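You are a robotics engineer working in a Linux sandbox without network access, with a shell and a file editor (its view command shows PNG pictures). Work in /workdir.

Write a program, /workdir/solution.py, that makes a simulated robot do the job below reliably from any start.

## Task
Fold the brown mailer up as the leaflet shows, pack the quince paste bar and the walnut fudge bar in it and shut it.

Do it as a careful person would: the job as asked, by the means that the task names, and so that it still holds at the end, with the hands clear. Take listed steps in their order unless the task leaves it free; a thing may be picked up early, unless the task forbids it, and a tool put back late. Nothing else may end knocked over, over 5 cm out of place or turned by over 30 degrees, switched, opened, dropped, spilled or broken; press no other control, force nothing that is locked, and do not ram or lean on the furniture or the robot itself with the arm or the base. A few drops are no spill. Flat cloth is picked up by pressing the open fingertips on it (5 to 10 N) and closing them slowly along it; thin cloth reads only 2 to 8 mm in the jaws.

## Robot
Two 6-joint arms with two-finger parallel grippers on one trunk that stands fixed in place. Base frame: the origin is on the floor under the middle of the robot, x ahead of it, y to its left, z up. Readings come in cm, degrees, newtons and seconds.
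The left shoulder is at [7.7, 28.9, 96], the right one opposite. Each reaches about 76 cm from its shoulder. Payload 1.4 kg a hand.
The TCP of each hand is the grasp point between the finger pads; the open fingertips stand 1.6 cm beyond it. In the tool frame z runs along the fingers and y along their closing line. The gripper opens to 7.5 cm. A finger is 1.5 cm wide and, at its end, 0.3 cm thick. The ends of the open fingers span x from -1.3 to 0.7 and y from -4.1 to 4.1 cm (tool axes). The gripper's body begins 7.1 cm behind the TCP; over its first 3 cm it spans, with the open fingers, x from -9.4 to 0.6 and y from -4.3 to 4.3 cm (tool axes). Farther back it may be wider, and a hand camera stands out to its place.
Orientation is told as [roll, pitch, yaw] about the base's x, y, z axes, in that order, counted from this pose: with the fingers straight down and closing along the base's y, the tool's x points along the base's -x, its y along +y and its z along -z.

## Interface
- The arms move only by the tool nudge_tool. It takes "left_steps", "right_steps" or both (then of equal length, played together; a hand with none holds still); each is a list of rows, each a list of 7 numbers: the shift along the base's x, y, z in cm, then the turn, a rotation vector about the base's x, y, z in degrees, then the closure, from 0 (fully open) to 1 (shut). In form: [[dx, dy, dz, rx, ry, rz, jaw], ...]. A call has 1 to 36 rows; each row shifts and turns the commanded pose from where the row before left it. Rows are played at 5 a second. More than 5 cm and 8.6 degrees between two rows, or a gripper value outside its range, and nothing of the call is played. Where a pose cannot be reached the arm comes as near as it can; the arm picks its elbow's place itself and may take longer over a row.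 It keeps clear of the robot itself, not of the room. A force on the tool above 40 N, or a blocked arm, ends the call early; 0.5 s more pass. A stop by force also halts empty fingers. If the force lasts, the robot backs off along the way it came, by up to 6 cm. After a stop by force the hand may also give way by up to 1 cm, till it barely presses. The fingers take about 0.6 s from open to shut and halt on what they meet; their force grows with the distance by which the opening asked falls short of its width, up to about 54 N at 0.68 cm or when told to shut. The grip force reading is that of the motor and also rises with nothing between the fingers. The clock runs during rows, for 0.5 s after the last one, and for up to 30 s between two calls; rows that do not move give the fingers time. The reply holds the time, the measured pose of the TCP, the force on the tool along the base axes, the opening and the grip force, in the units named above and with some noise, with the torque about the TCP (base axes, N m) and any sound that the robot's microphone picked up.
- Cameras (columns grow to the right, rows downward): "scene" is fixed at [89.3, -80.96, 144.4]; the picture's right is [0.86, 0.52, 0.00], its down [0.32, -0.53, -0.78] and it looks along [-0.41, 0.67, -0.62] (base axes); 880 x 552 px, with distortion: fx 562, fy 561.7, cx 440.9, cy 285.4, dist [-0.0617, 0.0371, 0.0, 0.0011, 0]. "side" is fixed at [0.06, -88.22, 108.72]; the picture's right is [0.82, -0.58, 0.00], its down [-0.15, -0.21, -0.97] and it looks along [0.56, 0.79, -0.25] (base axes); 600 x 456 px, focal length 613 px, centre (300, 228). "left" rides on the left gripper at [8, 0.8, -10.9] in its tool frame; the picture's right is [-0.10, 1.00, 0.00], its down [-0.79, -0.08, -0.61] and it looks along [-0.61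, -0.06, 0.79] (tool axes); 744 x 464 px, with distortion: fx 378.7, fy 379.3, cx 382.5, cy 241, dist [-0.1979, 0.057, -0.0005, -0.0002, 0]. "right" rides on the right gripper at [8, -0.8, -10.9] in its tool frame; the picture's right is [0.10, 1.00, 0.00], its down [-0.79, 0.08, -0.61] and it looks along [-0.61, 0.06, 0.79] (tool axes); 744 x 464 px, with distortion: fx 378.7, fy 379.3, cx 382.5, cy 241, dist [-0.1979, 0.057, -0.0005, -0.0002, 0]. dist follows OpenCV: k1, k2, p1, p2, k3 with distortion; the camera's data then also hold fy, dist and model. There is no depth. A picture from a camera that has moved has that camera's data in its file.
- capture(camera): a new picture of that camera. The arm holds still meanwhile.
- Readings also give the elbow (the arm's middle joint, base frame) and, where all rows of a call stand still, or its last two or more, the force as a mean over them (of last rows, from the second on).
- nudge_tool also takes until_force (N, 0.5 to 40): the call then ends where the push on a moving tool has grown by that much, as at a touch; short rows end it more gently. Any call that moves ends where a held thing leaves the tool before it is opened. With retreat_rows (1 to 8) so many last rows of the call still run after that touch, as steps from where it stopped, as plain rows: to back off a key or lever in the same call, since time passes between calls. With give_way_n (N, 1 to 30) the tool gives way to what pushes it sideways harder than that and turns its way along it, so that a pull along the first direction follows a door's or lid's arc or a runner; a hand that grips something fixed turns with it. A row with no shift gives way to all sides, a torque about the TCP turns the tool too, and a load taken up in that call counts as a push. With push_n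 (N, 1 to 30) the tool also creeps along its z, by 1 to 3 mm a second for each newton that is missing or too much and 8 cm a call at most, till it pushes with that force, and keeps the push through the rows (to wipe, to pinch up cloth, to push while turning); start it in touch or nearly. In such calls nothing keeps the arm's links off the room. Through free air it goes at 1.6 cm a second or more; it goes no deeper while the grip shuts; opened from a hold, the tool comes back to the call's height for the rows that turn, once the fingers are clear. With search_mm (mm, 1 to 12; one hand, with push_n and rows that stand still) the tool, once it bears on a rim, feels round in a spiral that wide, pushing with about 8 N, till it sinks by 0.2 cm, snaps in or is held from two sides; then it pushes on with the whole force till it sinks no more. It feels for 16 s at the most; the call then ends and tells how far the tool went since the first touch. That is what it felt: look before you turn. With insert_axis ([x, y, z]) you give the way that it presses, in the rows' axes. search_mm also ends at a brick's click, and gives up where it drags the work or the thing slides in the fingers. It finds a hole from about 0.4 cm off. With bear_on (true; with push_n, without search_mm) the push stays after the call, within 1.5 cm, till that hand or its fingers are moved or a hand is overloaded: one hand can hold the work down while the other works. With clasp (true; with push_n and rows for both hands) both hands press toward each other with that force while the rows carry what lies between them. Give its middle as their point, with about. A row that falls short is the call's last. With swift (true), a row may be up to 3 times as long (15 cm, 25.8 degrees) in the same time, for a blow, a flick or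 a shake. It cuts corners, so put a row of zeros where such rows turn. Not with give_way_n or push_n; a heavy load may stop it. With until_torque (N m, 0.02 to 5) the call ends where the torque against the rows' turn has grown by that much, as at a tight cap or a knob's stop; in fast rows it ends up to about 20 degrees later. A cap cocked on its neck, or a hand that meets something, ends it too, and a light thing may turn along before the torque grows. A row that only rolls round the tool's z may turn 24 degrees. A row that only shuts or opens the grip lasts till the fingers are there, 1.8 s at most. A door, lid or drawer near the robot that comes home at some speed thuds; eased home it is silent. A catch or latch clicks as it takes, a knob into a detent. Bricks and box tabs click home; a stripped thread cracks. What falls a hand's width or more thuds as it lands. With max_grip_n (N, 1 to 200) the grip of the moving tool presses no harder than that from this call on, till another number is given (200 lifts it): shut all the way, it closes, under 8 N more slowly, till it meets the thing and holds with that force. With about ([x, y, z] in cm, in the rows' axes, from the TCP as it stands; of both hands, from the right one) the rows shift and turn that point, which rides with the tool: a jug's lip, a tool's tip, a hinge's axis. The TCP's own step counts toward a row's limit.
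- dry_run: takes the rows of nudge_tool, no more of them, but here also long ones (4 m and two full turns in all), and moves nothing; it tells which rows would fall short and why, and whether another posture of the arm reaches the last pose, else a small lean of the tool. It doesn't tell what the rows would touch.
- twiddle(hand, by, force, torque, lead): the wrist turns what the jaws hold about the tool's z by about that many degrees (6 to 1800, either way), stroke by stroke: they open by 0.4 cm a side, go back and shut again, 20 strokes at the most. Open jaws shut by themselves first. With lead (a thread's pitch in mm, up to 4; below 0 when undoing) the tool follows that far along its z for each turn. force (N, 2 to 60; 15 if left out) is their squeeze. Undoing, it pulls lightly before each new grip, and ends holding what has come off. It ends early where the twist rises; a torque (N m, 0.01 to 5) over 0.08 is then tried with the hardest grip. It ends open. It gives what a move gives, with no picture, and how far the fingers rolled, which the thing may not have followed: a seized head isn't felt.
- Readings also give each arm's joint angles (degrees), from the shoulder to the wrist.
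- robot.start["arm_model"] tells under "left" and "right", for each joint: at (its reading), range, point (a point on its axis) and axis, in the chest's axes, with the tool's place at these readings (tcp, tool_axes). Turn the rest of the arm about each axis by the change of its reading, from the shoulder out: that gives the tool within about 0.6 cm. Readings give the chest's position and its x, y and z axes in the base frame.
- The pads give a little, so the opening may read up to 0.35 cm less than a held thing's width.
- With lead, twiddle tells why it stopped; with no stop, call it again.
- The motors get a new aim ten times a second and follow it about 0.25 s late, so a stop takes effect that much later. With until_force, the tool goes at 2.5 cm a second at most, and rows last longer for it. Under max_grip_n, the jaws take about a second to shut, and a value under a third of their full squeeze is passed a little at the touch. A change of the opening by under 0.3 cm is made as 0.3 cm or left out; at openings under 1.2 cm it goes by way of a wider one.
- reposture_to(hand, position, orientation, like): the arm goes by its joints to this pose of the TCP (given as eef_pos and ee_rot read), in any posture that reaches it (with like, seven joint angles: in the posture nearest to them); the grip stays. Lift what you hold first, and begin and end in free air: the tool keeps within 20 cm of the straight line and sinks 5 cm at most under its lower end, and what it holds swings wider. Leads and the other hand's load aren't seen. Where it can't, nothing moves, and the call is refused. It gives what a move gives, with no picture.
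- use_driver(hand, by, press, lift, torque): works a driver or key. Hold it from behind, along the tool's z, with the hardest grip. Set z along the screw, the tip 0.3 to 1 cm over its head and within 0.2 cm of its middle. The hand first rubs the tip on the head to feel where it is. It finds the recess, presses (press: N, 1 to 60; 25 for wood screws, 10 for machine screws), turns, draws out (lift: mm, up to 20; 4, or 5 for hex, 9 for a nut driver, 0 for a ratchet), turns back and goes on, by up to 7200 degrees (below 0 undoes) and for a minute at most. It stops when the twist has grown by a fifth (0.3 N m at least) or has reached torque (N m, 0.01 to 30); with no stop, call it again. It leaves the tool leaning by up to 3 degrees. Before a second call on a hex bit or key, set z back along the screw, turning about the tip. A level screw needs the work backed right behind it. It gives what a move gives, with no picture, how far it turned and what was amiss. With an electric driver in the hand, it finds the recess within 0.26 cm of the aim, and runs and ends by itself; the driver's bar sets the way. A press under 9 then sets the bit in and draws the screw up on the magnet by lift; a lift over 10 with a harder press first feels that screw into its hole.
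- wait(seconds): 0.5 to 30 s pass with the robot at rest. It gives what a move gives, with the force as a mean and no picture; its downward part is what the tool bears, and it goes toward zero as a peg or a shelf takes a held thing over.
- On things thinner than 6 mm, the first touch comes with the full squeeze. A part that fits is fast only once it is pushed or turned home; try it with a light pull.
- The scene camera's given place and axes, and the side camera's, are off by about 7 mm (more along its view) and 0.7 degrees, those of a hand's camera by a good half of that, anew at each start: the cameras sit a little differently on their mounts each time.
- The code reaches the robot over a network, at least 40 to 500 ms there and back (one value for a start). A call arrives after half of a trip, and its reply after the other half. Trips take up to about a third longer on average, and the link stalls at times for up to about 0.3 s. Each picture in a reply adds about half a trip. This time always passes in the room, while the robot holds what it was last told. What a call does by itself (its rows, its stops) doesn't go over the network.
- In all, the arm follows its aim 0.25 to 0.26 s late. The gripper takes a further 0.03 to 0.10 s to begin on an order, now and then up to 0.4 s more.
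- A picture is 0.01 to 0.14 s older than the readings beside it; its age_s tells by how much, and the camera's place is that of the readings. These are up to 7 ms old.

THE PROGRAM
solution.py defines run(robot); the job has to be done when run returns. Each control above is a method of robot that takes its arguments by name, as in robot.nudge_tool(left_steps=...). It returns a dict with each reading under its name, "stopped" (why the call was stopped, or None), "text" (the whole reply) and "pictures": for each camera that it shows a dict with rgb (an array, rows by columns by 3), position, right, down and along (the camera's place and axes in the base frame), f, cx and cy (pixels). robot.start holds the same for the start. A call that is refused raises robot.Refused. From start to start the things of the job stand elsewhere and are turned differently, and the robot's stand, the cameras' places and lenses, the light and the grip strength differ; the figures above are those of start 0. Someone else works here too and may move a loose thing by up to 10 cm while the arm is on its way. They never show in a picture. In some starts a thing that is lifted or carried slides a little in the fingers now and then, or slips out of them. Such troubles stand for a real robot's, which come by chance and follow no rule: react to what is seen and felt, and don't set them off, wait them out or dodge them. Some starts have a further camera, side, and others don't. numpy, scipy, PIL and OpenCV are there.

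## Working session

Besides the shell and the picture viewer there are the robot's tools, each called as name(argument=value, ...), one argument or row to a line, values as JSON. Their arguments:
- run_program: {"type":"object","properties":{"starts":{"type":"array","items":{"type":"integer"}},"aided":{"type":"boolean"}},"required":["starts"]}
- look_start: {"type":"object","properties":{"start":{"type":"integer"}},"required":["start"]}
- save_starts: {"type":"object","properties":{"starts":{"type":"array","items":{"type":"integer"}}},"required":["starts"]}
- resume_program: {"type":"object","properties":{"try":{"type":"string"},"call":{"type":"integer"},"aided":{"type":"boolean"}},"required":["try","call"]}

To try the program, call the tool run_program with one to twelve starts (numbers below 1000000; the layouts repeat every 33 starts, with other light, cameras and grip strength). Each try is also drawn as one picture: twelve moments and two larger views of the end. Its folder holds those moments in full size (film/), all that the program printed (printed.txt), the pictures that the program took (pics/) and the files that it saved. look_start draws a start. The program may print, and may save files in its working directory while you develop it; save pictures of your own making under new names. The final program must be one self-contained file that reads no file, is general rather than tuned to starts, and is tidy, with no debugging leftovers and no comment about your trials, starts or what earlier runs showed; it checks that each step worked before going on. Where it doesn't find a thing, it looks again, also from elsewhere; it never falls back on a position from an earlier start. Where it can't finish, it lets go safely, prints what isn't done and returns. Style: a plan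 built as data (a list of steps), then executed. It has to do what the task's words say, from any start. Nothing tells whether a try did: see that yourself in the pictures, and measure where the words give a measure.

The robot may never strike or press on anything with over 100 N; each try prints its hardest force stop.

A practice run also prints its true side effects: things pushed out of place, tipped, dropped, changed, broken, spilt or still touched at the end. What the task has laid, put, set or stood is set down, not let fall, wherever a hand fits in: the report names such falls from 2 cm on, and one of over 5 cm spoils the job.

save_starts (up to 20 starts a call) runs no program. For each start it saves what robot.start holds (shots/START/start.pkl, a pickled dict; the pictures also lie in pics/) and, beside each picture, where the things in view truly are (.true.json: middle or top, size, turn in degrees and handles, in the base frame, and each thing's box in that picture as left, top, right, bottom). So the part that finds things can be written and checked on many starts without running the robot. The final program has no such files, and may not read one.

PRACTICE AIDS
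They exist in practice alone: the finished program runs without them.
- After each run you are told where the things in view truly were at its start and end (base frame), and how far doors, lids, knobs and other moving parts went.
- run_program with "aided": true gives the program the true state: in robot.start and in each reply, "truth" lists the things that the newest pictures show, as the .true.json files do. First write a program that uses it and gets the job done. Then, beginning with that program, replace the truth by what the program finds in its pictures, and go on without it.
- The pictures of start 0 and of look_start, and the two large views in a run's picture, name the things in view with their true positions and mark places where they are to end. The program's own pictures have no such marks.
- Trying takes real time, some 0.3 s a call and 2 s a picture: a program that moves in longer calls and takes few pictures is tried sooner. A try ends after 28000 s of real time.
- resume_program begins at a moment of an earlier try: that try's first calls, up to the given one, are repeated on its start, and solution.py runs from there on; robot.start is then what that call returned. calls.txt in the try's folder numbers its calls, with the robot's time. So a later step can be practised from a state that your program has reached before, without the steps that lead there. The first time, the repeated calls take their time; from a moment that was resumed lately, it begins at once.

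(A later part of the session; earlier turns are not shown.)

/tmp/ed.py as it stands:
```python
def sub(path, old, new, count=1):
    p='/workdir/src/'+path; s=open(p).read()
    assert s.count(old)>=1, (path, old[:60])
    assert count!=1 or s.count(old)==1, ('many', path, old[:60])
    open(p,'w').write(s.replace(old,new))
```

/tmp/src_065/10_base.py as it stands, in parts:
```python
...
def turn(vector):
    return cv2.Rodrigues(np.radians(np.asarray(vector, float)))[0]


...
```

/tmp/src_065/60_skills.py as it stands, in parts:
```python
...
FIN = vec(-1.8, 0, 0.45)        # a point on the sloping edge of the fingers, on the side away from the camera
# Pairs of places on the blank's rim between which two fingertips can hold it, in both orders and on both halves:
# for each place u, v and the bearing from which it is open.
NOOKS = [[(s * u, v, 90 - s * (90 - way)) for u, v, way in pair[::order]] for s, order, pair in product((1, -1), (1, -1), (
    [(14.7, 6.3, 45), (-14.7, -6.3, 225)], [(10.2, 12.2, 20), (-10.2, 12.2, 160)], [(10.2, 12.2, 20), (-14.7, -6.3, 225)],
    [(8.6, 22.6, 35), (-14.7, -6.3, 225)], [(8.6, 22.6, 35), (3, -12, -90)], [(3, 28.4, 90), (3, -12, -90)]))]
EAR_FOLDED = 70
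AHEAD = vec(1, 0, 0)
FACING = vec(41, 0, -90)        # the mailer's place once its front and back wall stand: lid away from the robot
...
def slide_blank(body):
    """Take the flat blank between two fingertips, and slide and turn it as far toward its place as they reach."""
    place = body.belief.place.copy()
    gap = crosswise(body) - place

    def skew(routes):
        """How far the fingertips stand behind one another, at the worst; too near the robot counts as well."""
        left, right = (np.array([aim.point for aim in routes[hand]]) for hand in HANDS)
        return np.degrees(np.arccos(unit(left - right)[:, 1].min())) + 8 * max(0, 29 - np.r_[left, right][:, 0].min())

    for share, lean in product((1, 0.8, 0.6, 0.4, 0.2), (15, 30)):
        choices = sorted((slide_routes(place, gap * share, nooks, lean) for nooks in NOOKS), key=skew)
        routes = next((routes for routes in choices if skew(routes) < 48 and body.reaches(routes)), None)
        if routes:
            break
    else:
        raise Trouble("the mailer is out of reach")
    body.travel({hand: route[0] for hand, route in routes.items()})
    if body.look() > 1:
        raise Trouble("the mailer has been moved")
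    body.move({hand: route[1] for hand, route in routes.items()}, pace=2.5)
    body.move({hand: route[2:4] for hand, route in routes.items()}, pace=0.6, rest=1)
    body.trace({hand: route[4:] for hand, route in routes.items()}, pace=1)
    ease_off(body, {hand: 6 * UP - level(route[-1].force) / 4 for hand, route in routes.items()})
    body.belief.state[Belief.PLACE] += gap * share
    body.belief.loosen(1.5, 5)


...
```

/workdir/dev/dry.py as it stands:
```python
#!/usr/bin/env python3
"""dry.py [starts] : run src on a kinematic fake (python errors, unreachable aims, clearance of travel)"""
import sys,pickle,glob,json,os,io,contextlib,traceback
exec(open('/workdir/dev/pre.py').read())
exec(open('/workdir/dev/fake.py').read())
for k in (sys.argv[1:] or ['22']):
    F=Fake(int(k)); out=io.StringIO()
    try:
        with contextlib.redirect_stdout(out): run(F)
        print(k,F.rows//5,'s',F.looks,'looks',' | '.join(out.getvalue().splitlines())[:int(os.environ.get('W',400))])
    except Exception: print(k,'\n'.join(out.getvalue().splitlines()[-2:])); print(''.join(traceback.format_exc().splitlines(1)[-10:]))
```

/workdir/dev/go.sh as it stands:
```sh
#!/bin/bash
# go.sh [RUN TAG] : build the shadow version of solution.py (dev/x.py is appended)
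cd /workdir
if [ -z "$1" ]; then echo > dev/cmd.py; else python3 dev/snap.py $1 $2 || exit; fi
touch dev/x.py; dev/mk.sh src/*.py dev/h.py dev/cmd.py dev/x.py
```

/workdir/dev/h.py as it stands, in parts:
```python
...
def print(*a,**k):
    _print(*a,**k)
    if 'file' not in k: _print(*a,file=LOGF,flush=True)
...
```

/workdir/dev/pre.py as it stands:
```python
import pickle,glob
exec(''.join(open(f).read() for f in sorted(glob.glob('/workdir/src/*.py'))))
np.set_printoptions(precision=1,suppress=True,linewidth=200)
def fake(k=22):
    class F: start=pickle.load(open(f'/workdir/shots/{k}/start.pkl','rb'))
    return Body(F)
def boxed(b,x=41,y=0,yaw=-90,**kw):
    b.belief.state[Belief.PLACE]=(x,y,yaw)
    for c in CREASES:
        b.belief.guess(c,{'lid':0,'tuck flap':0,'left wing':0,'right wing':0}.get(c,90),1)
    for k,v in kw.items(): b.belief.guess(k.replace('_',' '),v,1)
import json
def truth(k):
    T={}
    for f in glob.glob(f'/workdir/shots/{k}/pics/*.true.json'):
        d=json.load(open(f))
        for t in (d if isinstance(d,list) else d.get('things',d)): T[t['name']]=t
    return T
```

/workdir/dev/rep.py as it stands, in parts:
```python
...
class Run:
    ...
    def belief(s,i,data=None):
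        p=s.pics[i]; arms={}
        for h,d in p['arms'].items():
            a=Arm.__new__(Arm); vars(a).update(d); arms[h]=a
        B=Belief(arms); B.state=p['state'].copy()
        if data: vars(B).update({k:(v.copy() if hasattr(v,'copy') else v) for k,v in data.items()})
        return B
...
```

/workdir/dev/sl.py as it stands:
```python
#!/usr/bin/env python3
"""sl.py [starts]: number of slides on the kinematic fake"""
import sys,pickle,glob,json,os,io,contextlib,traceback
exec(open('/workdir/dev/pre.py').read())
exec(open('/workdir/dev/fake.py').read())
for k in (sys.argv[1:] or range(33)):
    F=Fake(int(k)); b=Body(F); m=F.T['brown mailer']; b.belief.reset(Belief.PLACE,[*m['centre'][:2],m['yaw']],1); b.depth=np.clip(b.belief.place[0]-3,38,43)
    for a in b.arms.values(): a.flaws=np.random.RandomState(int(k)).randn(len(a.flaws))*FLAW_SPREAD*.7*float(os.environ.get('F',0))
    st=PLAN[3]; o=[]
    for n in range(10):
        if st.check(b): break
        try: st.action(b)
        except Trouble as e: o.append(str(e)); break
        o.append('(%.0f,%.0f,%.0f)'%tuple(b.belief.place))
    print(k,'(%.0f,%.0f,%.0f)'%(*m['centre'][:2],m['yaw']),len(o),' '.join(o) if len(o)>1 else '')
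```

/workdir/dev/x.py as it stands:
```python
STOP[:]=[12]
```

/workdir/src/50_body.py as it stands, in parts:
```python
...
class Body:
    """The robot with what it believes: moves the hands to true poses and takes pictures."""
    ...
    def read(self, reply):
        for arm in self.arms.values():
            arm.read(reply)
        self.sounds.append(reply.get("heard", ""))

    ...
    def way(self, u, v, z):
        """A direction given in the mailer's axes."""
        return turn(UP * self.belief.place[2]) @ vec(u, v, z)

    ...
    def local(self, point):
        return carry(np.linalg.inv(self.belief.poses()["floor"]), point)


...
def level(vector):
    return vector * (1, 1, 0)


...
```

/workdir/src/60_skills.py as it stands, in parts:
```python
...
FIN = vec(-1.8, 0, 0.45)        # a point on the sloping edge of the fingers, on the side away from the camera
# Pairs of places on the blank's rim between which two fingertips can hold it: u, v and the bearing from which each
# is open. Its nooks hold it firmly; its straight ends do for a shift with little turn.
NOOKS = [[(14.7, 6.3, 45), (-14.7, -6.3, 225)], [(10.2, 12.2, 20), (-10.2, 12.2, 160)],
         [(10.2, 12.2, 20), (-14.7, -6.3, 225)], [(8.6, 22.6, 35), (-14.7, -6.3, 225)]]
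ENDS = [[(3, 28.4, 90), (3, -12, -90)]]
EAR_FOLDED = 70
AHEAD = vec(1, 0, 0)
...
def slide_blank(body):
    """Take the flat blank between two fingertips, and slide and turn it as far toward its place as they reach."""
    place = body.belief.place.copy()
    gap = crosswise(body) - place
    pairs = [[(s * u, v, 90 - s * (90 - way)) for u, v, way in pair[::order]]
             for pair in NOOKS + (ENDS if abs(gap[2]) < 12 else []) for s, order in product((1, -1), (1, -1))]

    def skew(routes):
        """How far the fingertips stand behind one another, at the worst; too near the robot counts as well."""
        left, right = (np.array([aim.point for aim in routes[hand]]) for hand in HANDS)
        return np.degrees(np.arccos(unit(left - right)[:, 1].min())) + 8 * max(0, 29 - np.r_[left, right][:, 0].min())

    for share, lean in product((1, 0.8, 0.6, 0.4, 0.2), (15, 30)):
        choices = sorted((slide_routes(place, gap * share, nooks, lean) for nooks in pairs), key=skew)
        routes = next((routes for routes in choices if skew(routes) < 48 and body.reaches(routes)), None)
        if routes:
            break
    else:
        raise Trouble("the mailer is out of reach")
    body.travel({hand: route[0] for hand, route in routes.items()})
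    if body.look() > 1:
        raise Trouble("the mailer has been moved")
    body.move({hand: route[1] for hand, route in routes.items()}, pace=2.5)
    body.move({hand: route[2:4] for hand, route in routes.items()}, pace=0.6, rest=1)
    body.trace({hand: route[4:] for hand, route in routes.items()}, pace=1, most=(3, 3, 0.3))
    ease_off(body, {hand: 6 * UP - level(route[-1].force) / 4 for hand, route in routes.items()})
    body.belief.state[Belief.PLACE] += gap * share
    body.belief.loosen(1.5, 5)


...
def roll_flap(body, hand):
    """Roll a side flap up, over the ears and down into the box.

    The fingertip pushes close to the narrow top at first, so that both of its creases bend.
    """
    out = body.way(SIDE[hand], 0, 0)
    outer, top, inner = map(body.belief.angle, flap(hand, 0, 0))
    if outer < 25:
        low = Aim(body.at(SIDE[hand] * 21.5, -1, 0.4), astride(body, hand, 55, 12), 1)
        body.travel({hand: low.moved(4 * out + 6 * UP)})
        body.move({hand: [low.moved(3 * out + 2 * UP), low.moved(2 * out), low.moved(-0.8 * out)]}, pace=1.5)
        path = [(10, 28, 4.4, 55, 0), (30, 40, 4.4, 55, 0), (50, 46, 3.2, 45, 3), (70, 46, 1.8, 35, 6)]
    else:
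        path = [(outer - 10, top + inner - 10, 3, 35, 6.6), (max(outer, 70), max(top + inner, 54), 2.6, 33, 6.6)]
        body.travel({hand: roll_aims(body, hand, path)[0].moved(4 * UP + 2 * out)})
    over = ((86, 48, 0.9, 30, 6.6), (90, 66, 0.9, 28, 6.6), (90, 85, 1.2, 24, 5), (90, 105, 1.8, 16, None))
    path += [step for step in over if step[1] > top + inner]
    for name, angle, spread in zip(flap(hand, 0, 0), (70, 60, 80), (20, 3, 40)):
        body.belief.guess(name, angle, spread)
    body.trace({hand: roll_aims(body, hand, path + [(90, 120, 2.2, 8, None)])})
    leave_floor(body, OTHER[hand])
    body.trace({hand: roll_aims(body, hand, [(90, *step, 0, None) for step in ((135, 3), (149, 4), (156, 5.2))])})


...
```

```bash
cd /workdir; python3 - <<'E'
exec(open('/tmp/ed.py').read())
sub('60_skills.py','''# Pairs of places on the blank's rim between which two fingertips can hold it: u, v and the bearing from which each
# is open. Its nooks hold it firmly; its straight ends do for a shift with little turn.
NOOKS = [[(14.7, 6.3, 45), (-14.7, -6.3, 225)], [(10.2, 12.2, 20), (-10.2, 12.2, 160)],
         [(10.2, 12.2, 20), (-14.7, -6.3, 225)], [(8.6, 22.6, 35), (-14.7, -6.3, 225)]]
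ENDS = [[(3, 28.4, 90), (3, -12, -90)]]
''','''# Pairs of nooks in the blank's rim between which two fingertips can hold it: u, v and the bearing from which each
# is open. The lengthwise pair can push the lid toward -u only.
NOOKS = [[(14.7, 6.3, 45), (-14.7, -6.3, 225)], [(10.2, 12.2, 20), (-10.2, 12.2, 160)],
         [(10.2, 12.2, 20), (-14.7, -6.3, 225)], [(8.6, 22.6, 35), (-14.7, -6.3, 225)]]
LENGTHWISE = [(8.6, 22.6, 45), (0, -11.4, -90)]
''')
sub('60_skills.py','''    pairs = [[(s * u, v, 90 - s * (90 - way)) for u, v, way in pair[::order]]
             for pair in NOOKS + (ENDS if abs(gap[2]) < 12 else []) for s, order in product((1, -1), (1, -1))]
''','''    pushing = np.sign(22.6 * np.radians(gap[2]) - body.way(1, 0, 0) @ level(gap))
    pairs = [[(s * u, v, 90 - s * (90 - way)) for u, v, way in pair[::order]]
             for (pair, s), order in product([*product(NOOKS, (1, -1)), (LENGTHWISE, pushing)], (1, -1))]
''')
sub('60_skills.py','''pace=1, most=(3, 3, 0.3))''','''pace=1, most=(0.6, 0.6, 0.3))''')
sub('60_skills.py','''((86, 48, 0.9, 30, 6.6), (90, 66, 0.9, 28, 6.6), (90, 85, 1.2, 24, 5)''','''((86, 48, 1.2, 30, 6.6), (90, 66, 1.2, 28, 6.6), (90, 85, 1.3, 24, 5)''')
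E
cat > /tmp/p.py <<'E'
import re
s=open('/workdir/dev/sl.py').read()
if 'USED' not in s:
    s=s.replace("for k in (sys","USED=[]\n_tr=Body.trace\ndef tr(b,routes,*a,**k):\n    USED.append('/'.join('%.0f,%.0f'%tuple(b.local(routes[h][0].point)[:2]) for h in routes)); return _tr(b,routes,*a,**k)\nBody.trace=tr\nfor k in (sys")
    s=s.replace("o.append('(%.0f,%.0f,%.0f)'%tuple(b.belief.place))","o.append('['+USED[-1]+']'+'(%.0f,%.0f,%.0f)'%tuple(b.belief.place))").replace("' '.join(o) if len(o)>1 else ''","' '.join(o)")
    open('/workdir/dev/sl.py','w').write(s)
E
python3 /tmp/p.py; python3 dev/sl.py; grep -n "86, 48" /tmp/src_065/60_skills.py; grep -n "over = " /tmp/src_065/60_skills.py
```

```text
0 (47,-1,-54) 1 [-8,22/15,-6](43,-9,0)
1 (39,-9,-118) 1 [-15,-6/8,22](38,9,-180)
2 (45,-0,-101) 2 [-15,-6/10,12](43,7,-164) [-15,-6/8,22](42,9,-180)
3 (42,-12,-119) 1 [-15,-6/8,22](39,9,-180)
4 (39,6,-145) 1 [-15,-6/8,22](38,9,-180)
5 (46,19,122) 1 [15,-6/-8,22](43,9,180)
6 (46,-15,-125) 1 [-15,-6/8,22](43,9,-180)
7 (51,-7,133) 1 [15,-6/-8,22](43,9,180)
8 (50,-20,150) 1 [15,-6/-8,22](43,9,180)
9 (50,-11,-13) 1 [-8,22/15,-6](43,-9,0)
10 (41,0,-73) 1 [-8,22/15,-6](38,-9,0)
11 (44,3,-20) 1 [-8,22/15,-6](41,-9,0)
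12 (37,-9,-91) 2 [-15,-6/10,12](38,5,-162) [-0,-11/-9,22](38,9,-180)
13 (32,-10,-90) 2 [-10,12/10,12](34,-9,-54) [-8,22/15,-6](38,-9,0)
14 (54,6,48) 1 [8,22/-15,-6](43,-9,0)
15 (36,-0,-100) 1 [-15,-6/8,22](38,9,-180)
16 (36,1,-87) 2 [-10,12/15,-6](38,-7,-17) [9,22/0,-11](38,-9,0)
17 (40,-5,-78) 1 [-8,22/15,-6](38,-9,0)
18 (39,13,-140) 1 [-15,-6/8,22](38,9,-180)
19 (48,-9,-59) 1 [-8,22/15,-6](43,-9,0)
20 (44,-12,-80) 2 [-10,12/15,-6](42,-10,-16) [-8,22/15,-6](41,-9,0)
21 (44,-11,165) 1 [-0,-11/-9,22](41,9,180)
22 (42,-18,6) 1 [-9,22/-0,-11](39,-9,0)
23 (45,-1,-159) 1 [-15,-6/8,22](42,9,-180)
24 (41,0,112) 3 [15,-6/-10,12](39,5,153) [15,-6/-8,22](39,6,158) the mailer is out of reach
25 (32,4,-105) 1 [-15,-6/8,22](38,9,-180)
26 (37,-11,-50) 1 [-8,22/15,-6](38,-9,0)
27 (53,-11,51) 1 [8,22/-15,-6](43,-9,0)
28 (32,1,-91) 2 [-10,12/10,12](35,4,-127) [-15,-6/8,22](38,9,-180)
29 (47,4,-55) 1 [-8,22/15,-6](43,-9,0)
30 (42,5,-96) 2 [-15,-6/10,12](39,8,-163) [-0,-11/-9,22](38,9,-180)
31 (47,-17,15) 1 [-9,22/-0,-11](43,-9,0)
32 (40,-8,-126) 1 [-15,-6/8,22](38,9,-180)
```

```bash
cd /workdir; python3 - <<'E'
exec(open('dev/pre.py').read())
for k in (24,13,28,16,12,25,30,10):
    T=truth(k)
    print(k,[(n[:14],np.round(t.get('centre',t.get('top',[0,0]))[:2]).tolist()) for n,t in T.items() if not n.startswith('brown mailer ') and ('centre' in t or 'top' in t)])
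E
```

```text
24 [('brown mailer', [41.0, 0.0]), ('quince paste b', [46.0, 38.0]), ('walnut fudge b', [31.0, -32.0])]
13 [('brown mailer', [32.0, -10.0]), ('quince paste b', [42.0, 22.0]), ('walnut fudge b', [42.0, -42.0]), ('neck gasket', [28.0, -81.0]), ('level sleeve', [48.0, -75.0]), ('riser tube', [48.0, -81.0])]
28 [('brown mailer', [32.0, 1.0]), ('quince paste b', [41.0, 28.0]), ('walnut fudge b', [28.0, -37.0])]
16 [('brown mailer', [36.0, 1.0]), ('quince paste b', [44.0, 40.0]), ('walnut fudge b', [50.0, -37.0])]
12 [('brown mailer', [37.0, -9.0]), ('quince paste b', [34.0, 22.0]), ('walnut fudge b', [46.0, -36.0])]
25 [('brown mailer', [32.0, 4.0]), ('quince paste b', [39.0, 33.0]), ('walnut fudge b', [50.0, -24.0])]
30 [('brown mailer', [42.0, 5.0]), ('quince paste b', [43.0, 36.0]), ('walnut fudge b', [44.0, -32.0])]
10 [('brown mailer', [41.0, 0.0]), ('quince paste b', [38.0, 34.0]), ('walnut fudge b', [66.0, -21.0]), ('neck gasket', [38.0, -66.0])]
```

```bash
cd /workdir; python3 - <<'E'
exec(open('/tmp/ed.py').read())
sub('60_skills.py','''# Pairs of nooks in the blank's rim between which two fingertips can hold it: u, v and the bearing from which each
# is open. The lengthwise pair can push the lid toward -u only.
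NOOKS = [[(14.7, 6.3, 45), (-14.7, -6.3, 225)], [(10.2, 12.2, 20), (-10.2, 12.2, 160)],
         [(10.2, 12.2, 20), (-14.7, -6.3, 225)], [(8.6, 22.6, 35), (-14.7, -6.3, 225)]]
LENGTHWISE = [(8.6, 22.6, 45), (0, -11.4, -90)]
''','''# Pairs of places on the blank's rim between which two fingertips can hold it, in both orders and on both halves:
# for each place u, v and the bearing from which it is open.
NOOKS = [[(s * u, v, 90 - s * (90 - way)) for u, v, way in pair[::order]] for s, order, pair in product(
    (1, -1), (1, -1), ([(14.7, 6.3, 45), (-14.7, -6.3, 225)], [(10.2, 12.2, 20), (-10.2, 12.2, 160)],
                       [(10.2, 12.2, 20), (-14.7, -6.3, 225)], [(8.6, 22.6, 35), (-14.7, -6.3, 225)],
                       [(0, 28.4, 90), (0, -11.6, -90)]))]
''')
sub('60_skills.py','''    pushing = np.sign(22.6 * np.radians(gap[2]) - body.way(1, 0, 0) @ level(gap))
    pairs = [[(s * u, v, 90 - s * (90 - way)) for u, v, way in pair[::order]]
             for (pair, s), order in product([*product(NOOKS, (1, -1)), (LENGTHWISE, pushing)], (1, -1))]
''','')
sub('60_skills.py','for nooks in pairs), key=skew)','for nooks in NOOKS), key=skew)')
E
python3 dev/sl.py | grep -v " 1 \[-\?\(8\|15\),"; grep -n "(86," /tmp/src_065/60_skills.py | cut -c1-200
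```

```text
2 (45,-0,-101) 2 [-15,-6/10,12](43,7,-164) [0,-11/0,28](42,9,-180)
4 (39,6,-145) 1 [0,-11/0,28](38,9,-180)
9 (50,-11,-13) 1 [0,28/0,-11](43,-9,0)
11 (44,3,-20) 1 [-0,28/0,-11](41,-9,0)
12 (37,-9,-91) 2 [-15,-6/10,12](38,5,-162) [0,-11/-0,28](38,9,-180)
13 (32,-10,-90) 2 [-10,12/10,12](34,-9,-54) [-8,22/15,-6](38,-9,0)
16 (36,1,-87) 2 [-10,12/15,-6](38,-7,-17) [0,28/0,-11](38,-9,0)
20 (44,-12,-80) 2 [-10,12/15,-6](42,-10,-16) [0,28/0,-11](41,-9,0)
21 (44,-11,165) 1 [-0,-11/0,28](41,9,180)
22 (42,-18,6) 1 [0,28/0,-11](39,-9,0)
23 (45,-1,-159) 1 [0,-11/-0,28](42,9,-180)
24 (41,0,112) 3 [15,-6/-10,12](39,5,153) [15,-6/-8,22](39,6,158) [0,-11/0,28](38,9,180)
28 (32,1,-91) 2 [-10,12/10,12](35,4,-127) [-15,-6/8,22](38,9,-180)
30 (42,5,-96) 2 [-15,-6/10,12](39,8,-163) [0,-11/-0,28](38,9,-180)
31 (47,-17,15) 1 [-0,28/0,-11](43,-9,0)
393:    path += [step for step in ((86, 62, 2.1, 30, 6.6), (90, 85, 1.9, 24, 5), (90, 105, 1.9, 16, None))
```

```bash
cd /workdir; > dev/x.py; dev/go.sh; cat dev/mk.sh; time python3 dev/dry.py 0 1 24 28 2>&1 | tail -20
```

```text
#!/bin/bash
cd /workdir; cat "$@" > solution.py; python3 -m py_compile solution.py
0 634 s 103 looks The mailer is folded, packed and shut.
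1 652 s 105 looks The mailer is folded, packed and shut.
24 672 s 117 looks The mailer is folded, packed and shut.
28 662 s 111 looks The mailer is folded, packed and shut.
real	0m19.186s
user	0m18.877s
sys	0m0.103s
```

run_program(
  starts=[0,1,3,5,13,28,24,16,2,4,7,9],
  aided=true,
)

```text
start 0: the program ran to its end; ended at 895 s after 458 calls; force stops 0; side effects: none; picture: runs/077_start0/film.png
truly, at the start (base frame, cm): brown mailer middle [47.2, -0.8, 74.1], turned -54.0 degrees; quince paste bar middle [48.4, 34.0, 74.9], turned -13.0 degrees; brown mailer inside top [47.5, -0.6, 74.3], turned -54.0 degrees; walnut fudge bar middle [59.0, -49.2, 74.8], turned -31.0 degrees; brown mailer left inner wall middle [36.0, 14.6, 74.1], turned to 0.0 degrees (shut 90.0, open 0.0); brown mailer left wall top middle [37.9, 11.9, 74.1], turned to 0.0 degrees (shut 90.0, open 0.0); brown mailer left front ear middle [33.5, 3.4, 74.1], turned to -0.0 degrees (shut 90.0, open 0.0); brown mailer left outer wall middle [39.9, 9.2, 74.1], turned to -0.0 degrees (shut 90.0, open 0.0); brown mailer left back ear middle [47.4, 13.5, 74.1], turned to 0.0 degrees (shut 90.0, open 0.0); brown mailer front wall middle [40.2, -5.9, 74.1], turned to 0.0 degrees (shut 90.0, open 0.0); brown mailer back wall middle [54.3, 4.3, 74.1], turned to -0.0 degrees (shut 90.0, open 0.0); brown mailer left lid wing middle [55.1, 17.8, 74.1], turned to 0.0 degrees (shut 90.0, open 0.0); brown mailer lid middle [61.2, 9.3, 74.1], turned to -0.0 degrees (shut 90.0, open 0.0); brown mailer right front ear middle [47.0, -15.2, 74.1], turned to -0.0 degrees (shut 90.0, open 0.0); brown mailer right outer wall middle [54.5, -10.9, 74.1], turned to -0.0 degrees (shut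 90.0, open 0.0); brown mailer right back ear middle [60.9, -5.1, 74.1], turned to 0.0 degrees (shut 90.0, open 0.0)
truly, at the end (base frame, cm): brown mailer middle [43.4, -5.7, 74.1], turned -91.0 degrees; quince paste bar middle [41.5, 41.6, 74.9], turned 0.0 degrees; brown mailer inside top [43.8, -5.7, 74.3], turned -91.0 degrees; walnut fudge bar middle [40.9, -41.2, 74.8], turned 0.0 degrees; brown mailer left lid wing middle [50.1, 4.7, 85.7], turned to -0.0 degrees (shut 90.0, open 0.0); brown mailer left inner wall middle [43.5, 8.9, 79.1], turned to 9.5 degrees (shut 90.0, open 0.0); brown mailer right lid wing middle [49.8, -16.2, 85.7], turned to 1.2 degrees (shut 90.0, open 0.0); brown mailer right wall top middle [43.3, -14.7, 80.2], turned to 92.9 degrees (shut 90.0, open 0.0); brown mailer left front ear middle [40.3, 3.6, 77.1], turned to 85.3 degrees (shut 90.0, open 0.0); brown mailer left wall top middle [43.5, 9.6, 75.8], turned to 80.8 degrees (shut 90.0, open 0.0); brown mailer tuck flap middle [50.6, -5.7, 93.7], turned to 15.9 degrees (shut 90.0, open 0.0); brown mailer right front ear middle [40.1, -14.6, 77.1], turned to 89.5 degrees (shut 90.0, open 0.0); brown mailer left outer wall middle [43.5, 6.7, 74.8], turned to 12.3 degrees (shut 90.0, open 0.0); brown mailer right outer wall middle [43.3, -15.0, 77.2], turned to 89.6 degrees (shut 90.0, open 0.0); brown mailer left back ear middle [46.6, 3.7, 77.1], turned to 81.3 degrees (shut 90.0, open 0.0); brown mailer right inner wall middle [43.3, -14.3, 77.2], turned to 86.4 degrees (shut 90.0, open 0.0)
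truly, parts that move: brown mailer left inner wall turns from 90 (shut) to 0 (open) degrees: 0 at the start, -35.6 to 138.6 on the way, 9.5 at the end; brown mailer left wall top turns from 90 (shut) to 0 (open) degrees: 0 at the start, 0 to 148.8 on the way, 80.8 at the end; brown mailer left front ear turns from 90 (shut) to 0 (open) degrees: -0 at the start, -23.5 to 153.4 on the way, 85.3 at the end; brown mailer left outer wall turns from 90 (shut) to 0 (open) degrees: -0 at the start, -0.4 to 90.5 on the way, 12.3 at the end; brown mailer left back ear turns from 90 (shut) to 0 (open) degrees: 0 at the start, -51.9 to 150.1 on the way, 81.3 at the end; brown mailer front wall turns from 90 (shut) to 0 (open) degrees: 0 at the start, 0 to 146.6 on the way, 89.1 at the end; brown mailer back wall turns from 90 (shut) to 0 (open) degrees: -0 at the start, -0 to 154.4 on the way, 90.1 at the end; brown mailer left lid wing turns from 90 (shut) to 0 (open) degrees: 0 at the start, 0 to 0.1 on the way, -0 at the end
fold and lock the right side wall: the move was cut short (row 5 (row 5: the arm would meet the other arm; short by 2.0 cm and 4.0 degrees))
fold and lock the left side wall: the left side wall does not close
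fold and lock the left side wall: the left side wall does not close
Not done: fold and lock the left side wall; pack the quince paste bar; pack the walnut fudge bar; fold the left wing; fold the right wing; fold the tuck flap; tip the lid forward; shut the lid
END 11.3 call 458 t894 cpu29 pics 89 M(43.4,-5.7,74.1 y-91 t0) err(1.0 -0.2 0.5) fwall=86/89 Lout=96/12 Ltop=60/81 Lin=116/10 Rtop=89/93 Rin=90/86
tries 3.2 7.2 10.2 11.2 11.3

start 1: the program ran to its end; ended at 901 s after 409 calls; force stops 1, the hardest at 40 N; side effects: none; picture: runs/077_start1/film.png
truly, at the start (base frame, cm): brown mailer middle [38.7, -9.2, 74.1], turned -118.0 degrees; quince paste bar middle [45.6, 25.8, 74.9], turned -127.0 degrees; brown mailer inside top [39.0, -9.4, 74.3], turned -118.0 degrees; walnut fudge bar middle [46.0, -40.2, 74.8], turned -36.0 degrees; brown mailer right inner wall middle [29.8, -26.1, 74.1], turned to 0.0 degrees (shut 90.0, open 0.0); brown mailer right wall top middle [31.3, -23.2, 74.1], turned to 0.0 degrees (shut 90.0, open 0.0); brown mailer right back ear middle [40.9, -23.4, 74.1], turned to 0.0 degrees (shut 90.0, open 0.0); brown mailer right outer wall middle [32.9, -20.2, 74.1], turned to -0.0 degrees (shut 90.0, open 0.0); brown mailer right lid wing middle [49.1, -26.5, 74.1], turned to 0.0 degrees (shut 90.0, open 0.0); brown mailer right front ear middle [25.7, -15.4, 74.1], turned to -0.0 degrees (shut 90.0, open 0.0); brown mailer left front ear middle [36.5, 5.0, 74.1], turned to -0.0 degrees (shut 90.0, open 0.0); brown mailer back wall middle [46.4, -13.3, 74.1], turned to -0.0 degrees (shut 90.0, open 0.0); brown mailer front wall middle [31.0, -5.2, 74.1], turned to -0.0 degrees (shut 90.0, open 0.0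); brown mailer lid middle [53.9, -17.3, 74.1], turned to 0.0 degrees (shut 90.0, open 0.0); brown mailer left outer wall middle [44.5, 1.8, 74.1], turned to -0.0 degrees (shut 90.0, open 0.0); brown mailer left wall top middle [46.1, 4.8, 74.1], turned to 0.0 degrees (shut 90.0, open 0.0)
truly, at the end (base frame, cm): brown mailer middle [36.4, 5.2, 74.1], turned -87.0 degrees; quince paste bar middle [42.2, 41.3, 74.9], turned 180.0 degrees; brown mailer inside top [36.8, 5.2, 74.3], turned -87.0 degrees; walnut fudge bar middle [42.6, -41.6, 74.8], turned 0.0 degrees; brown mailer left lid wing middle [42.8, 16.0, 85.7], turned to 0.0 degrees (shut 90.0, open 0.0); brown mailer right lid wing middle [43.8, -4.9, 85.7], turned to 1.0 degrees (shut 90.0, open 0.0); brown mailer left inner wall middle [35.6, 21.9, 78.2], turned to 17.1 degrees (shut 90.0, open 0.0); brown mailer right wall top middle [36.9, -3.8, 80.2], turned to 93.3 degrees (shut 90.0, open 0.0); brown mailer left wall top middle [35.6, 20.8, 75.1], turned to 47.8 degrees (shut 90.0, open 0.0); brown mailer tuck flap middle [44.1, 5.6, 93.7], turned to 15.8 degrees (shut 90.0, open 0.0); brown mailer left front ear middle [32.7, 14.2, 77.2], turned to 85.0 degrees (shut 90.0, open 0.0); brown mailer right outer wall middle [36.9, -4.2, 77.2], turned to 89.5 degrees (shut 90.0, open 0.0); brown mailer right inner wall middle [36.9, -3.4, 77.2], turned to 86.0 degrees (shut 90.0, open 0.0); brown mailer left back ear middle [39.2, 14.7, 77.1], turned to 82.4 degrees (shut 90.0, open 0.0); brown mailer right back ear middle [40.1, -3.6, 77.1], turned to 89.5 degrees (shut 90.0, open 0.0); brown mailer left outer wall middle [35.8, 17.6, 74.5], turned to 5.9 degrees (shut 90.0, open 0.0)
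truly, parts that move: brown mailer right inner wall turns from 90 (shut) to 0 (open) degrees: 0 at the start, 0 to 106.5 on the way, 86 at the end; brown mailer right wall top turns from 90 (shut) to 0 (open) degrees: 0 at the start, -1.5 to 99.3 on the way, 93.3 at the end; brown mailer right back ear turns from 90 (shut) to 0 (open) degrees: 0 at the start, -39.2 to 152 on the way, 89.5 at the end; brown mailer right outer wall turns from 90 (shut) to 0 (open) degrees: -0 at the start, -0 to 93.8 on the way, 89.5 at the end; brown mailer right lid wing turns from 90 (shut) to 0 (open) degrees: 0 at the start, 0 to 6.7 on the way, 1 at the end; brown mailer right front ear turns from 90 (shut) to 0 (open) degrees: -0 at the start, -20.6 to 160.7 on the way, 89.5 at the end; brown mailer left front ear turns from 90 (shut) to 0 (open) degrees: -0 at the start, -20.6 to 156.4 on the way, 85 at the end; brown mailer back wall turns from 90 (shut) to 0 (open) degrees: -0 at the start, -0 to 151 on the way, 88.4 at the end
fold and lock the right side wall: the move was cut short (row 1 (row 1: the arm would meet the other arm; short by 2.1 cm and 3.0 degrees))
fold and lock the left side wall: the move was cut short (stopped in row 7 (left hand): the force on the tool passed its limit at 40 N (the readings are from after the stop); the commanded pose is now the measured one)
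fold and lock the left side wall: the move was cut short (row 1 (row 1: the arm would meet the other arm; short by 2.2 cm and 4.0 degrees))
fold and lock the left side wall: the left side wall does not close
Not done: fold and lock the left side wall; pack the quince paste bar; pack the walnut fudge bar; fold the left wing; fold the right wing; fold the tuck flap; tip the lid forward; shut the lid
END 11.3 call 409 t899 cpu26 pics 80 M(36.4,5.2,74.1 y-87 t0) err(0.1 0.3 -0.2) Lfear=74/85 Lout=95/6 Ltop=59/48 Lin=118/17 Rtop=89/93 Rin=90/86
tries 7.2 10.2 11.2 11.3

start 3: the program ran to its end; ended at 1251 s after 574 calls; force stops 0; side effects: none; picture: runs/077_start3/film.png
truly, at the start (base frame, cm): brown mailer middle [41.7, -12.3, 74.1], turned -119.0 degrees; quince paste bar middle [55.0, 19.3, 74.9], turned -84.0 degrees; brown mailer inside top [42.1, -12.4, 74.3], turned -119.0 degrees; walnut fudge bar middle [42.0, -39.2, 74.8], turned -17.0 degrees; brown mailer right outer wall middle [35.6, -23.1, 74.1], turned to -0.0 degrees (shut 90.0, open 0.0); brown mailer right wall top middle [34.0, -26.0, 74.1], turned to 0.0 degrees (shut 90.0, open 0.0); brown mailer right front ear middle [28.6, -18.1, 74.1], turned to -0.0 degrees (shut 90.0, open 0.0); brown mailer right inner wall middle [32.4, -28.9, 74.1], turned to 0.0 degrees (shut 90.0, open 0.0); brown mailer right back ear middle [43.6, -26.5, 74.1], turned to 0.0 degrees (shut 90.0, open 0.0); brown mailer front wall middle [34.2, -8.0, 74.1], turned to 0.0 degrees (shut 90.0, open 0.0); brown mailer back wall middle [49.3, -16.5, 74.1], turned to -0.0 degrees (shut 90.0, open 0.0); brown mailer right lid wing middle [51.7, -29.8, 74.1], turned to 0.0 degrees (shut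 90.0, open 0.0); brown mailer lid middle [56.8, -20.7, 74.1], turned to -0.0 degrees (shut 90.0, open 0.0); brown mailer left front ear middle [39.9, 2.0, 74.1], turned to -0.0 degrees (shut 90.0, open 0.0); brown mailer left outer wall middle [47.8, -1.4, 74.1], turned to -0.0 degrees (shut 90.0, open 0.0); brown mailer left back ear middle [54.8, -6.4, 74.1], turned to 0.0 degrees (shut 90.0, open 0.0)
truly, at the end (base frame, cm): brown mailer middle [40.5, 1.1, 74.1], turned -83.0 degrees; quince paste bar middle [40.9, 1.4, 75.2], turned -87.0 degrees; brown mailer inside top [40.9, 1.1, 74.3], turned -83.0 degrees; walnut fudge bar middle [40.4, 1.0, 77.0], turned 94.0 degrees; brown mailer left wall top middle [39.5, 10.1, 80.2], turned to 93.0 degrees (shut 90.0, open 0.0); brown mailer right wall top middle [41.6, -7.9, 80.2], turned to 92.8 degrees (shut 90.0, open 0.0); brown mailer left front ear middle [36.3, 9.7, 77.1], turned to 89.5 degrees (shut 90.0, open 0.0); brown mailer left outer wall middle [39.4, 10.4, 77.2], turned to 89.6 degrees (shut 90.0, open 0.0); brown mailer left lid wing middle [39.6, 9.3, 77.8], turned to 89.0 degrees (shut 90.0, open 0.0); brown mailer right front ear middle [38.4, -8.2, 77.1], turned to 89.5 degrees (shut 90.0, open 0.0); brown mailer left inner wall middle [39.5, 9.7, 77.2], turned to 86.3 degrees (shut 90.0, open 0.0); brown mailer right outer wall middle [41.6, -8.2, 77.2], turned to 89.6 degrees (shut 90.0, open 0.0); brown mailer right lid wing middle [41.6, -7.1, 77.8], turned to 89.0 degrees (shut 90.0, open 0.0); brown mailer left back ear middle [42.5, 10.4, 77.0], turned to 89.5 degrees (shut 90.0, open 0.0); brown mailer right inner wall middle [41.5, -7.5, 77.2], turned to 86.5 degrees (shut 90.0,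 open 0.0); brown mailer right back ear middle [44.7, -7.5, 77.0], turned to 89.5 degrees (shut 90.0, open 0.0)
truly, parts that move: brown mailer right outer wall turns from 90 (shut) to 0 (open) degrees: -0 at the start, -0 to 90.9 on the way, 89.6 at the end; brown mailer right wall top turns from 90 (shut) to 0 (open) degrees: 0 at the start, -0.7 to 98.1 on the way, 92.8 at the end; brown mailer right front ear turns from 90 (shut) to 0 (open) degrees: -0 at the start, -17.5 to 158.9 on the way, 89.5 at the end; brown mailer right inner wall turns from 90 (shut) to 0 (open) degrees: 0 at the start, 0 to 110.2 on the way, 86.5 at the end; brown mailer right back ear turns from 90 (shut) to 0 (open) degrees: 0 at the start, -50.7 to 147.6 on the way, 89.5 at the end; brown mailer front wall turns from 90 (shut) to 0 (open) degrees: 0 at the start, 0 to 144.3 on the way, 89.5 at the end; brown mailer back wall turns from 90 (shut) to 0 (open) degrees: -0 at the start, -0 to 154.2 on the way, 90.9 at the end; brown mailer right lid wing turns from 90 (shut) to 0 (open) degrees: 0 at the start, 0 to 150.3 on the way, 89 at the end
clear the quince paste bar out of the way: the quince paste bar has been moved
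clear the quince paste bar out of the way: the quince paste bar had to be drawn nearer first
The mailer is folded, packed and shut.
END 18.2 call 574 t1250 cpu37 pics 129 M(40.5,1.1,74.1 y-83 t0) err(1.0 0.2 -0.9) tuck=85/88 Ltop=89/93 Lin=90/86 Rtop=89/93
tries 1.2 1.3 3.2 7.2 18.2

start 5: the program ran to its end; ended at 1027 s after 521 calls; force stops 0; side effects: none; picture: runs/077_start5/film.png
truly, at the start (base frame, cm): brown mailer middle [45.9, 18.8, 74.1], turned 122.0 degrees; quince paste bar middle [55.8, 47.2, 74.9], turned 38.0 degrees; brown mailer inside top [45.6, 18.6, 74.3], turned 122.0 degrees; walnut fudge bar middle [39.0, -16.9, 74.8], turned 27.0 degrees; brown mailer tuck flap middle [24.3, 5.4, 74.1], turned to -0.0 degrees (shut 90.0, open 0.0); brown mailer lid middle [31.2, 9.7, 74.1], turned to -0.0 degrees (shut 90.0, open 0.0); brown mailer left lid wing middle [36.7, 0.8, 74.1], turned to 0.0 degrees (shut 90.0, open 0.0); brown mailer right inner wall middle [35.8, 35.0, 74.1], turned to 0.0 degrees (shut 90.0, open 0.0); brown mailer right wall top middle [37.6, 32.2, 74.1], turned to 0.0 degrees (shut 90.0, open 0.0); brown mailer right outer wall middle [39.4, 29.3, 74.1], turned to -0.0 degrees (shut 90.0, open 0.0); brown mailer right back ear middle [32.6, 24.0, 74.1], turned to 0.0 degrees (shut 90.0, open 0.0); brown mailer right lid wing middle [25.7, 18.6, 74.1], turned to 0.0 degrees (shut 90.0, open 0.0); brown mailer right front ear middle [47.1, 33.0, 74.1], turned to -0.0 degrees (shut 90.0, open 0.0); brown mailer back wall middle [38.5, 14.2, 74.1], turned to -0.0 degrees (shut 90.0, open 0.0); brown mailer left back ear middle [44.6, 4.5, 74.1], turned to 0.0 degrees (shut 90.0, open 0.0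); brown mailer front wall middle [53.3, 23.3, 74.1], turned to 0.0 degrees (shut 90.0, open 0.0)
truly, at the end (base frame, cm): brown mailer middle [43.4, -0.5, 74.1], turned -84.0 degrees; quince paste bar middle [43.5, -0.2, 75.2], turned -86.0 degrees; brown mailer inside top [43.8, -0.4, 74.3], turned -84.0 degrees; walnut fudge bar middle [42.6, -0.6, 77.0], turned 95.0 degrees; brown mailer left wall top middle [42.3, 8.5, 80.2], turned to 93.1 degrees (shut 90.0, open 0.0); brown mailer right wall top middle [44.4, -9.5, 80.2], turned to 93.0 degrees (shut 90.0, open 0.0); brown mailer left front ear middle [39.2, 8.1, 77.1], turned to 89.5 degrees (shut 90.0, open 0.0); brown mailer left outer wall middle [42.3, 8.8, 77.2], turned to 89.6 degrees (shut 90.0, open 0.0); brown mailer left lid wing middle [42.5, 7.7, 77.8], turned to 89.0 degrees (shut 90.0, open 0.0); brown mailer right front ear middle [41.2, -9.8, 77.1], turned to 89.5 degrees (shut 90.0, open 0.0); brown mailer left inner wall middle [42.4, 8.1, 77.2], turned to 86.2 degrees (shut 90.0, open 0.0); brown mailer right outer wall middle [44.4, -9.8, 77.2], turned to 89.6 degrees (shut 90.0, open 0.0); brown mailer left back ear middle [45.4, 8.8, 77.0], turned to 89.5 degrees (shut 90.0, open 0.0); brown mailer right lid wing middle [44.4, -8.7, 77.8], turned to 89.0 degrees (shut 90.0, open 0.0); brown mailer right inner wall middle [44.3, -9.1, 77.2], turned to 86.3 degrees (shut 90.0, open 0.0); brown mailer right back ear middle [47.5, -9.1, 77.0], turned to 89.5 degrees (shut 90.0, open 0.0)
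truly, parts that move: brown mailer tuck flap turns from 90 (shut) to 0 (open) degrees: -0 at the start, -0 to 104.8 on the way, 88.1 at the end; brown mailer lid turns from 90 (shut) to 0 (open) degrees: -0 at the start, -24.4 to 91.5 on the way, 91.5 at the end; brown mailer left lid wing turns from 90 (shut) to 0 (open) degrees: 0 at the start, 0 to 150.6 on the way, 89 at the end; brown mailer right inner wall turns from 90 (shut) to 0 (open) degrees: 0 at the start, 0 to 110 on the way, 86.3 at the end; brown mailer right wall top turns from 90 (shut) to 0 (open) degrees: 0 at the start, 0 to 98.1 on the way, 93 at the end; brown mailer right outer wall turns from 90 (shut) to 0 (open) degrees: -0 at the start, -0 to 90.6 on the way, 89.6 at the end; brown mailer right back ear turns from 90 (shut) to 0 (open) degrees: 0 at the start, -46.1 to 149.3 on the way, 89.5 at the end; brown mailer right lid wing turns from 90 (shut) to 0 (open) degrees: 0 at the start, 0 to 151.6 on the way, 89 at the end
fold and lock the left side wall: the move was cut short (row 1 (row 1: the arm would meet the other arm; short by 1.9 cm and 3.0 degrees))
fold the tuck flap: the move was cut short (stopped in row 17 (right hand): the arm was blocked; the commanded pose is now the measured one)
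The mailer is folded, packed and shut.
END 18.1 call 521 t1026 cpu33 pics 112 M(43.4,-0.5,74.1 y-84 t0) err(0.5 -0.0 0.6) tuck=85/88 Ltop=90/93 Lin=89/86 Rtop=90/93 Rin=90/86
tries 7.2 11.2

start 13: the program ran to its end; ended at 873 s after 419 calls; force stops 0; side effects: none; picture: runs/077_start13/film.png
truly, at the start (base frame, cm): brown mailer middle [31.6, -9.7, 74.1], turned -90.0 degrees; quince paste bar middle [41.9, 22.3, 74.9], turned 25.0 degrees; brown mailer inside top [32.0, -9.7, 74.3], turned -90.0 degrees; walnut fudge bar middle [41.9, -42.3, 74.8], turned -134.0 degrees; brown mailer left front ear middle [23.0, 1.8, 74.1], turned to -0.0 degrees (shut 90.0, open 0.0); brown mailer left wall top middle [31.5, 6.1, 74.1], turned to 0.0 degrees (shut 90.0, open 0.0); brown mailer left outer wall middle [31.5, 2.7, 74.1], turned to -0.0 degrees (shut 90.0, open 0.0); brown mailer left inner wall middle [31.5, 9.4, 74.1], turned to 0.0 degrees (shut 90.0, open 0.0); brown mailer left back ear middle [40.1, 1.8, 74.1], turned to 0.0 degrees (shut 90.0, open 0.0); brown mailer front wall middle [22.9, -9.7, 74.1], turned to 0.0 degrees (shut 90.0, open 0.0); brown mailer back wall middle [40.3, -9.7, 74.1], turned to -0.0 degrees (shut 90.0, open 0.0); neck gasket middle [27.6, -81.0, 74.3], turned -90.0 degrees; brown mailer left lid wing middle [48.9, 0.8, 74.1], turned to 0.0 degrees (shut 90.0, open 0.0); level sleeve middle [47.6, -75.0, 77.5], turned -90.0 degrees; riser tube middle [47.6, -81.0, 83.6], turned -90.0 degrees; brown mailer right front ear middle [23.0, -21.2, 74.1], turned to -0.0 degrees (shut 90.0, open 0.0)
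truly, at the end (base frame, cm): brown mailer middle [40.9, 9.9, 74.2], turned -88.0 degrees; quince paste bar middle [42.5, 41.2, 74.9], turned -1.0 degrees; brown mailer inside top [41.3, 9.9, 74.3], turned -88.0 degrees; walnut fudge bar middle [42.5, -41.8, 74.8], turned 180.0 degrees; brown mailer left lid wing middle [47.5, 20.6, 85.7], turned to -0.1 degrees (shut 90.0, open 0.0); brown mailer left front ear middle [37.3, 19.1, 77.2], turned to 83.5 degrees (shut 90.0, open 0.0); brown mailer tuck flap middle [48.9, 10.2, 93.7], turned to 14.9 degrees (shut 90.0, open 0.0); brown mailer right lid wing middle [48.1, -0.3, 85.7], turned to 1.2 degrees (shut 90.0, open 0.0); brown mailer left inner wall middle [40.3, 29.0, 74.2], turned to 0.5 degrees (shut 90.0, open 0.0); brown mailer right wall top middle [41.1, 0.9, 80.3], turned to 88.2 degrees (shut 90.0, open 0.0); brown mailer left wall top middle [40.4, 25.7, 74.2], turned to 0.6 degrees (shut 90.0, open 0.0); brown mailer left back ear middle [43.8, 19.4, 77.1], turned to 80.6 degrees (shut 90.0, open 0.0); brown mailer left outer wall middle [40.5, 22.3, 74.2], turned to -0.0 degrees (shut 90.0, open 0.0); brown mailer right front ear middle [37.9, 0.8, 77.2], turned to 89.5 degrees (shut 90.0, open 0.0); brown mailer lid middle [47.8, 10.2, 85.6], turned to -11.5 degrees (shut 90.0, open 0.0); brown mailer right outer wall middle [41.2, 0.6, 77.2], turned to 89.5 degrees (shut 90.0, open 0.0)
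truly, parts that move: brown mailer left front ear turns from 90 (shut) to 0 (open) degrees: -0 at the start, -16 to 155.9 on the way, 83.5 at the end; brown mailer left wall top turns from 90 (shut) to 0 (open) degrees: 0 at the start, -0.1 to 0.6 on the way, 0.6 at the end; brown mailer left outer wall turns from 90 (shut) to 0 (open) degrees: -0 at the start, -0.4 to 0.3 on the way, -0 at the end; brown mailer left inner wall turns from 90 (shut) to 0 (open) degrees: 0 at the start, 0 to 0.5 on the way, 0.5 at the end; brown mailer left back ear turns from 90 (shut) to 0 (open) degrees: 0 at the start, -52.3 to 150 on the way, 80.6 at the end; brown mailer front wall turns from 90 (shut) to 0 (open) degrees: 0 at the start, 0 to 143.7 on the way, 87.8 at the end; brown mailer back wall turns from 90 (shut) to 0 (open) degrees: -0 at the start, -0 to 154.3 on the way, 88.9 at the end; brown mailer left lid wing turns from 90 (shut) to 0 (open) degrees: 0 at the start, -0.1 to 1.3 on the way, -0.1 at the end
fold and lock the right side wall: the move was cut short (row 1 (row 1: the arm would meet the other arm; short by 2.0 cm and 3.0 degrees))
fold and lock the right side wall: the right hand cannot reach [34.8 -2.5 83.4]
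fold and lock the right side wall: the move was cut short (row 1 (row 1: the arm would meet the robot's body; short by 0.4 cm and 1.0 degrees))
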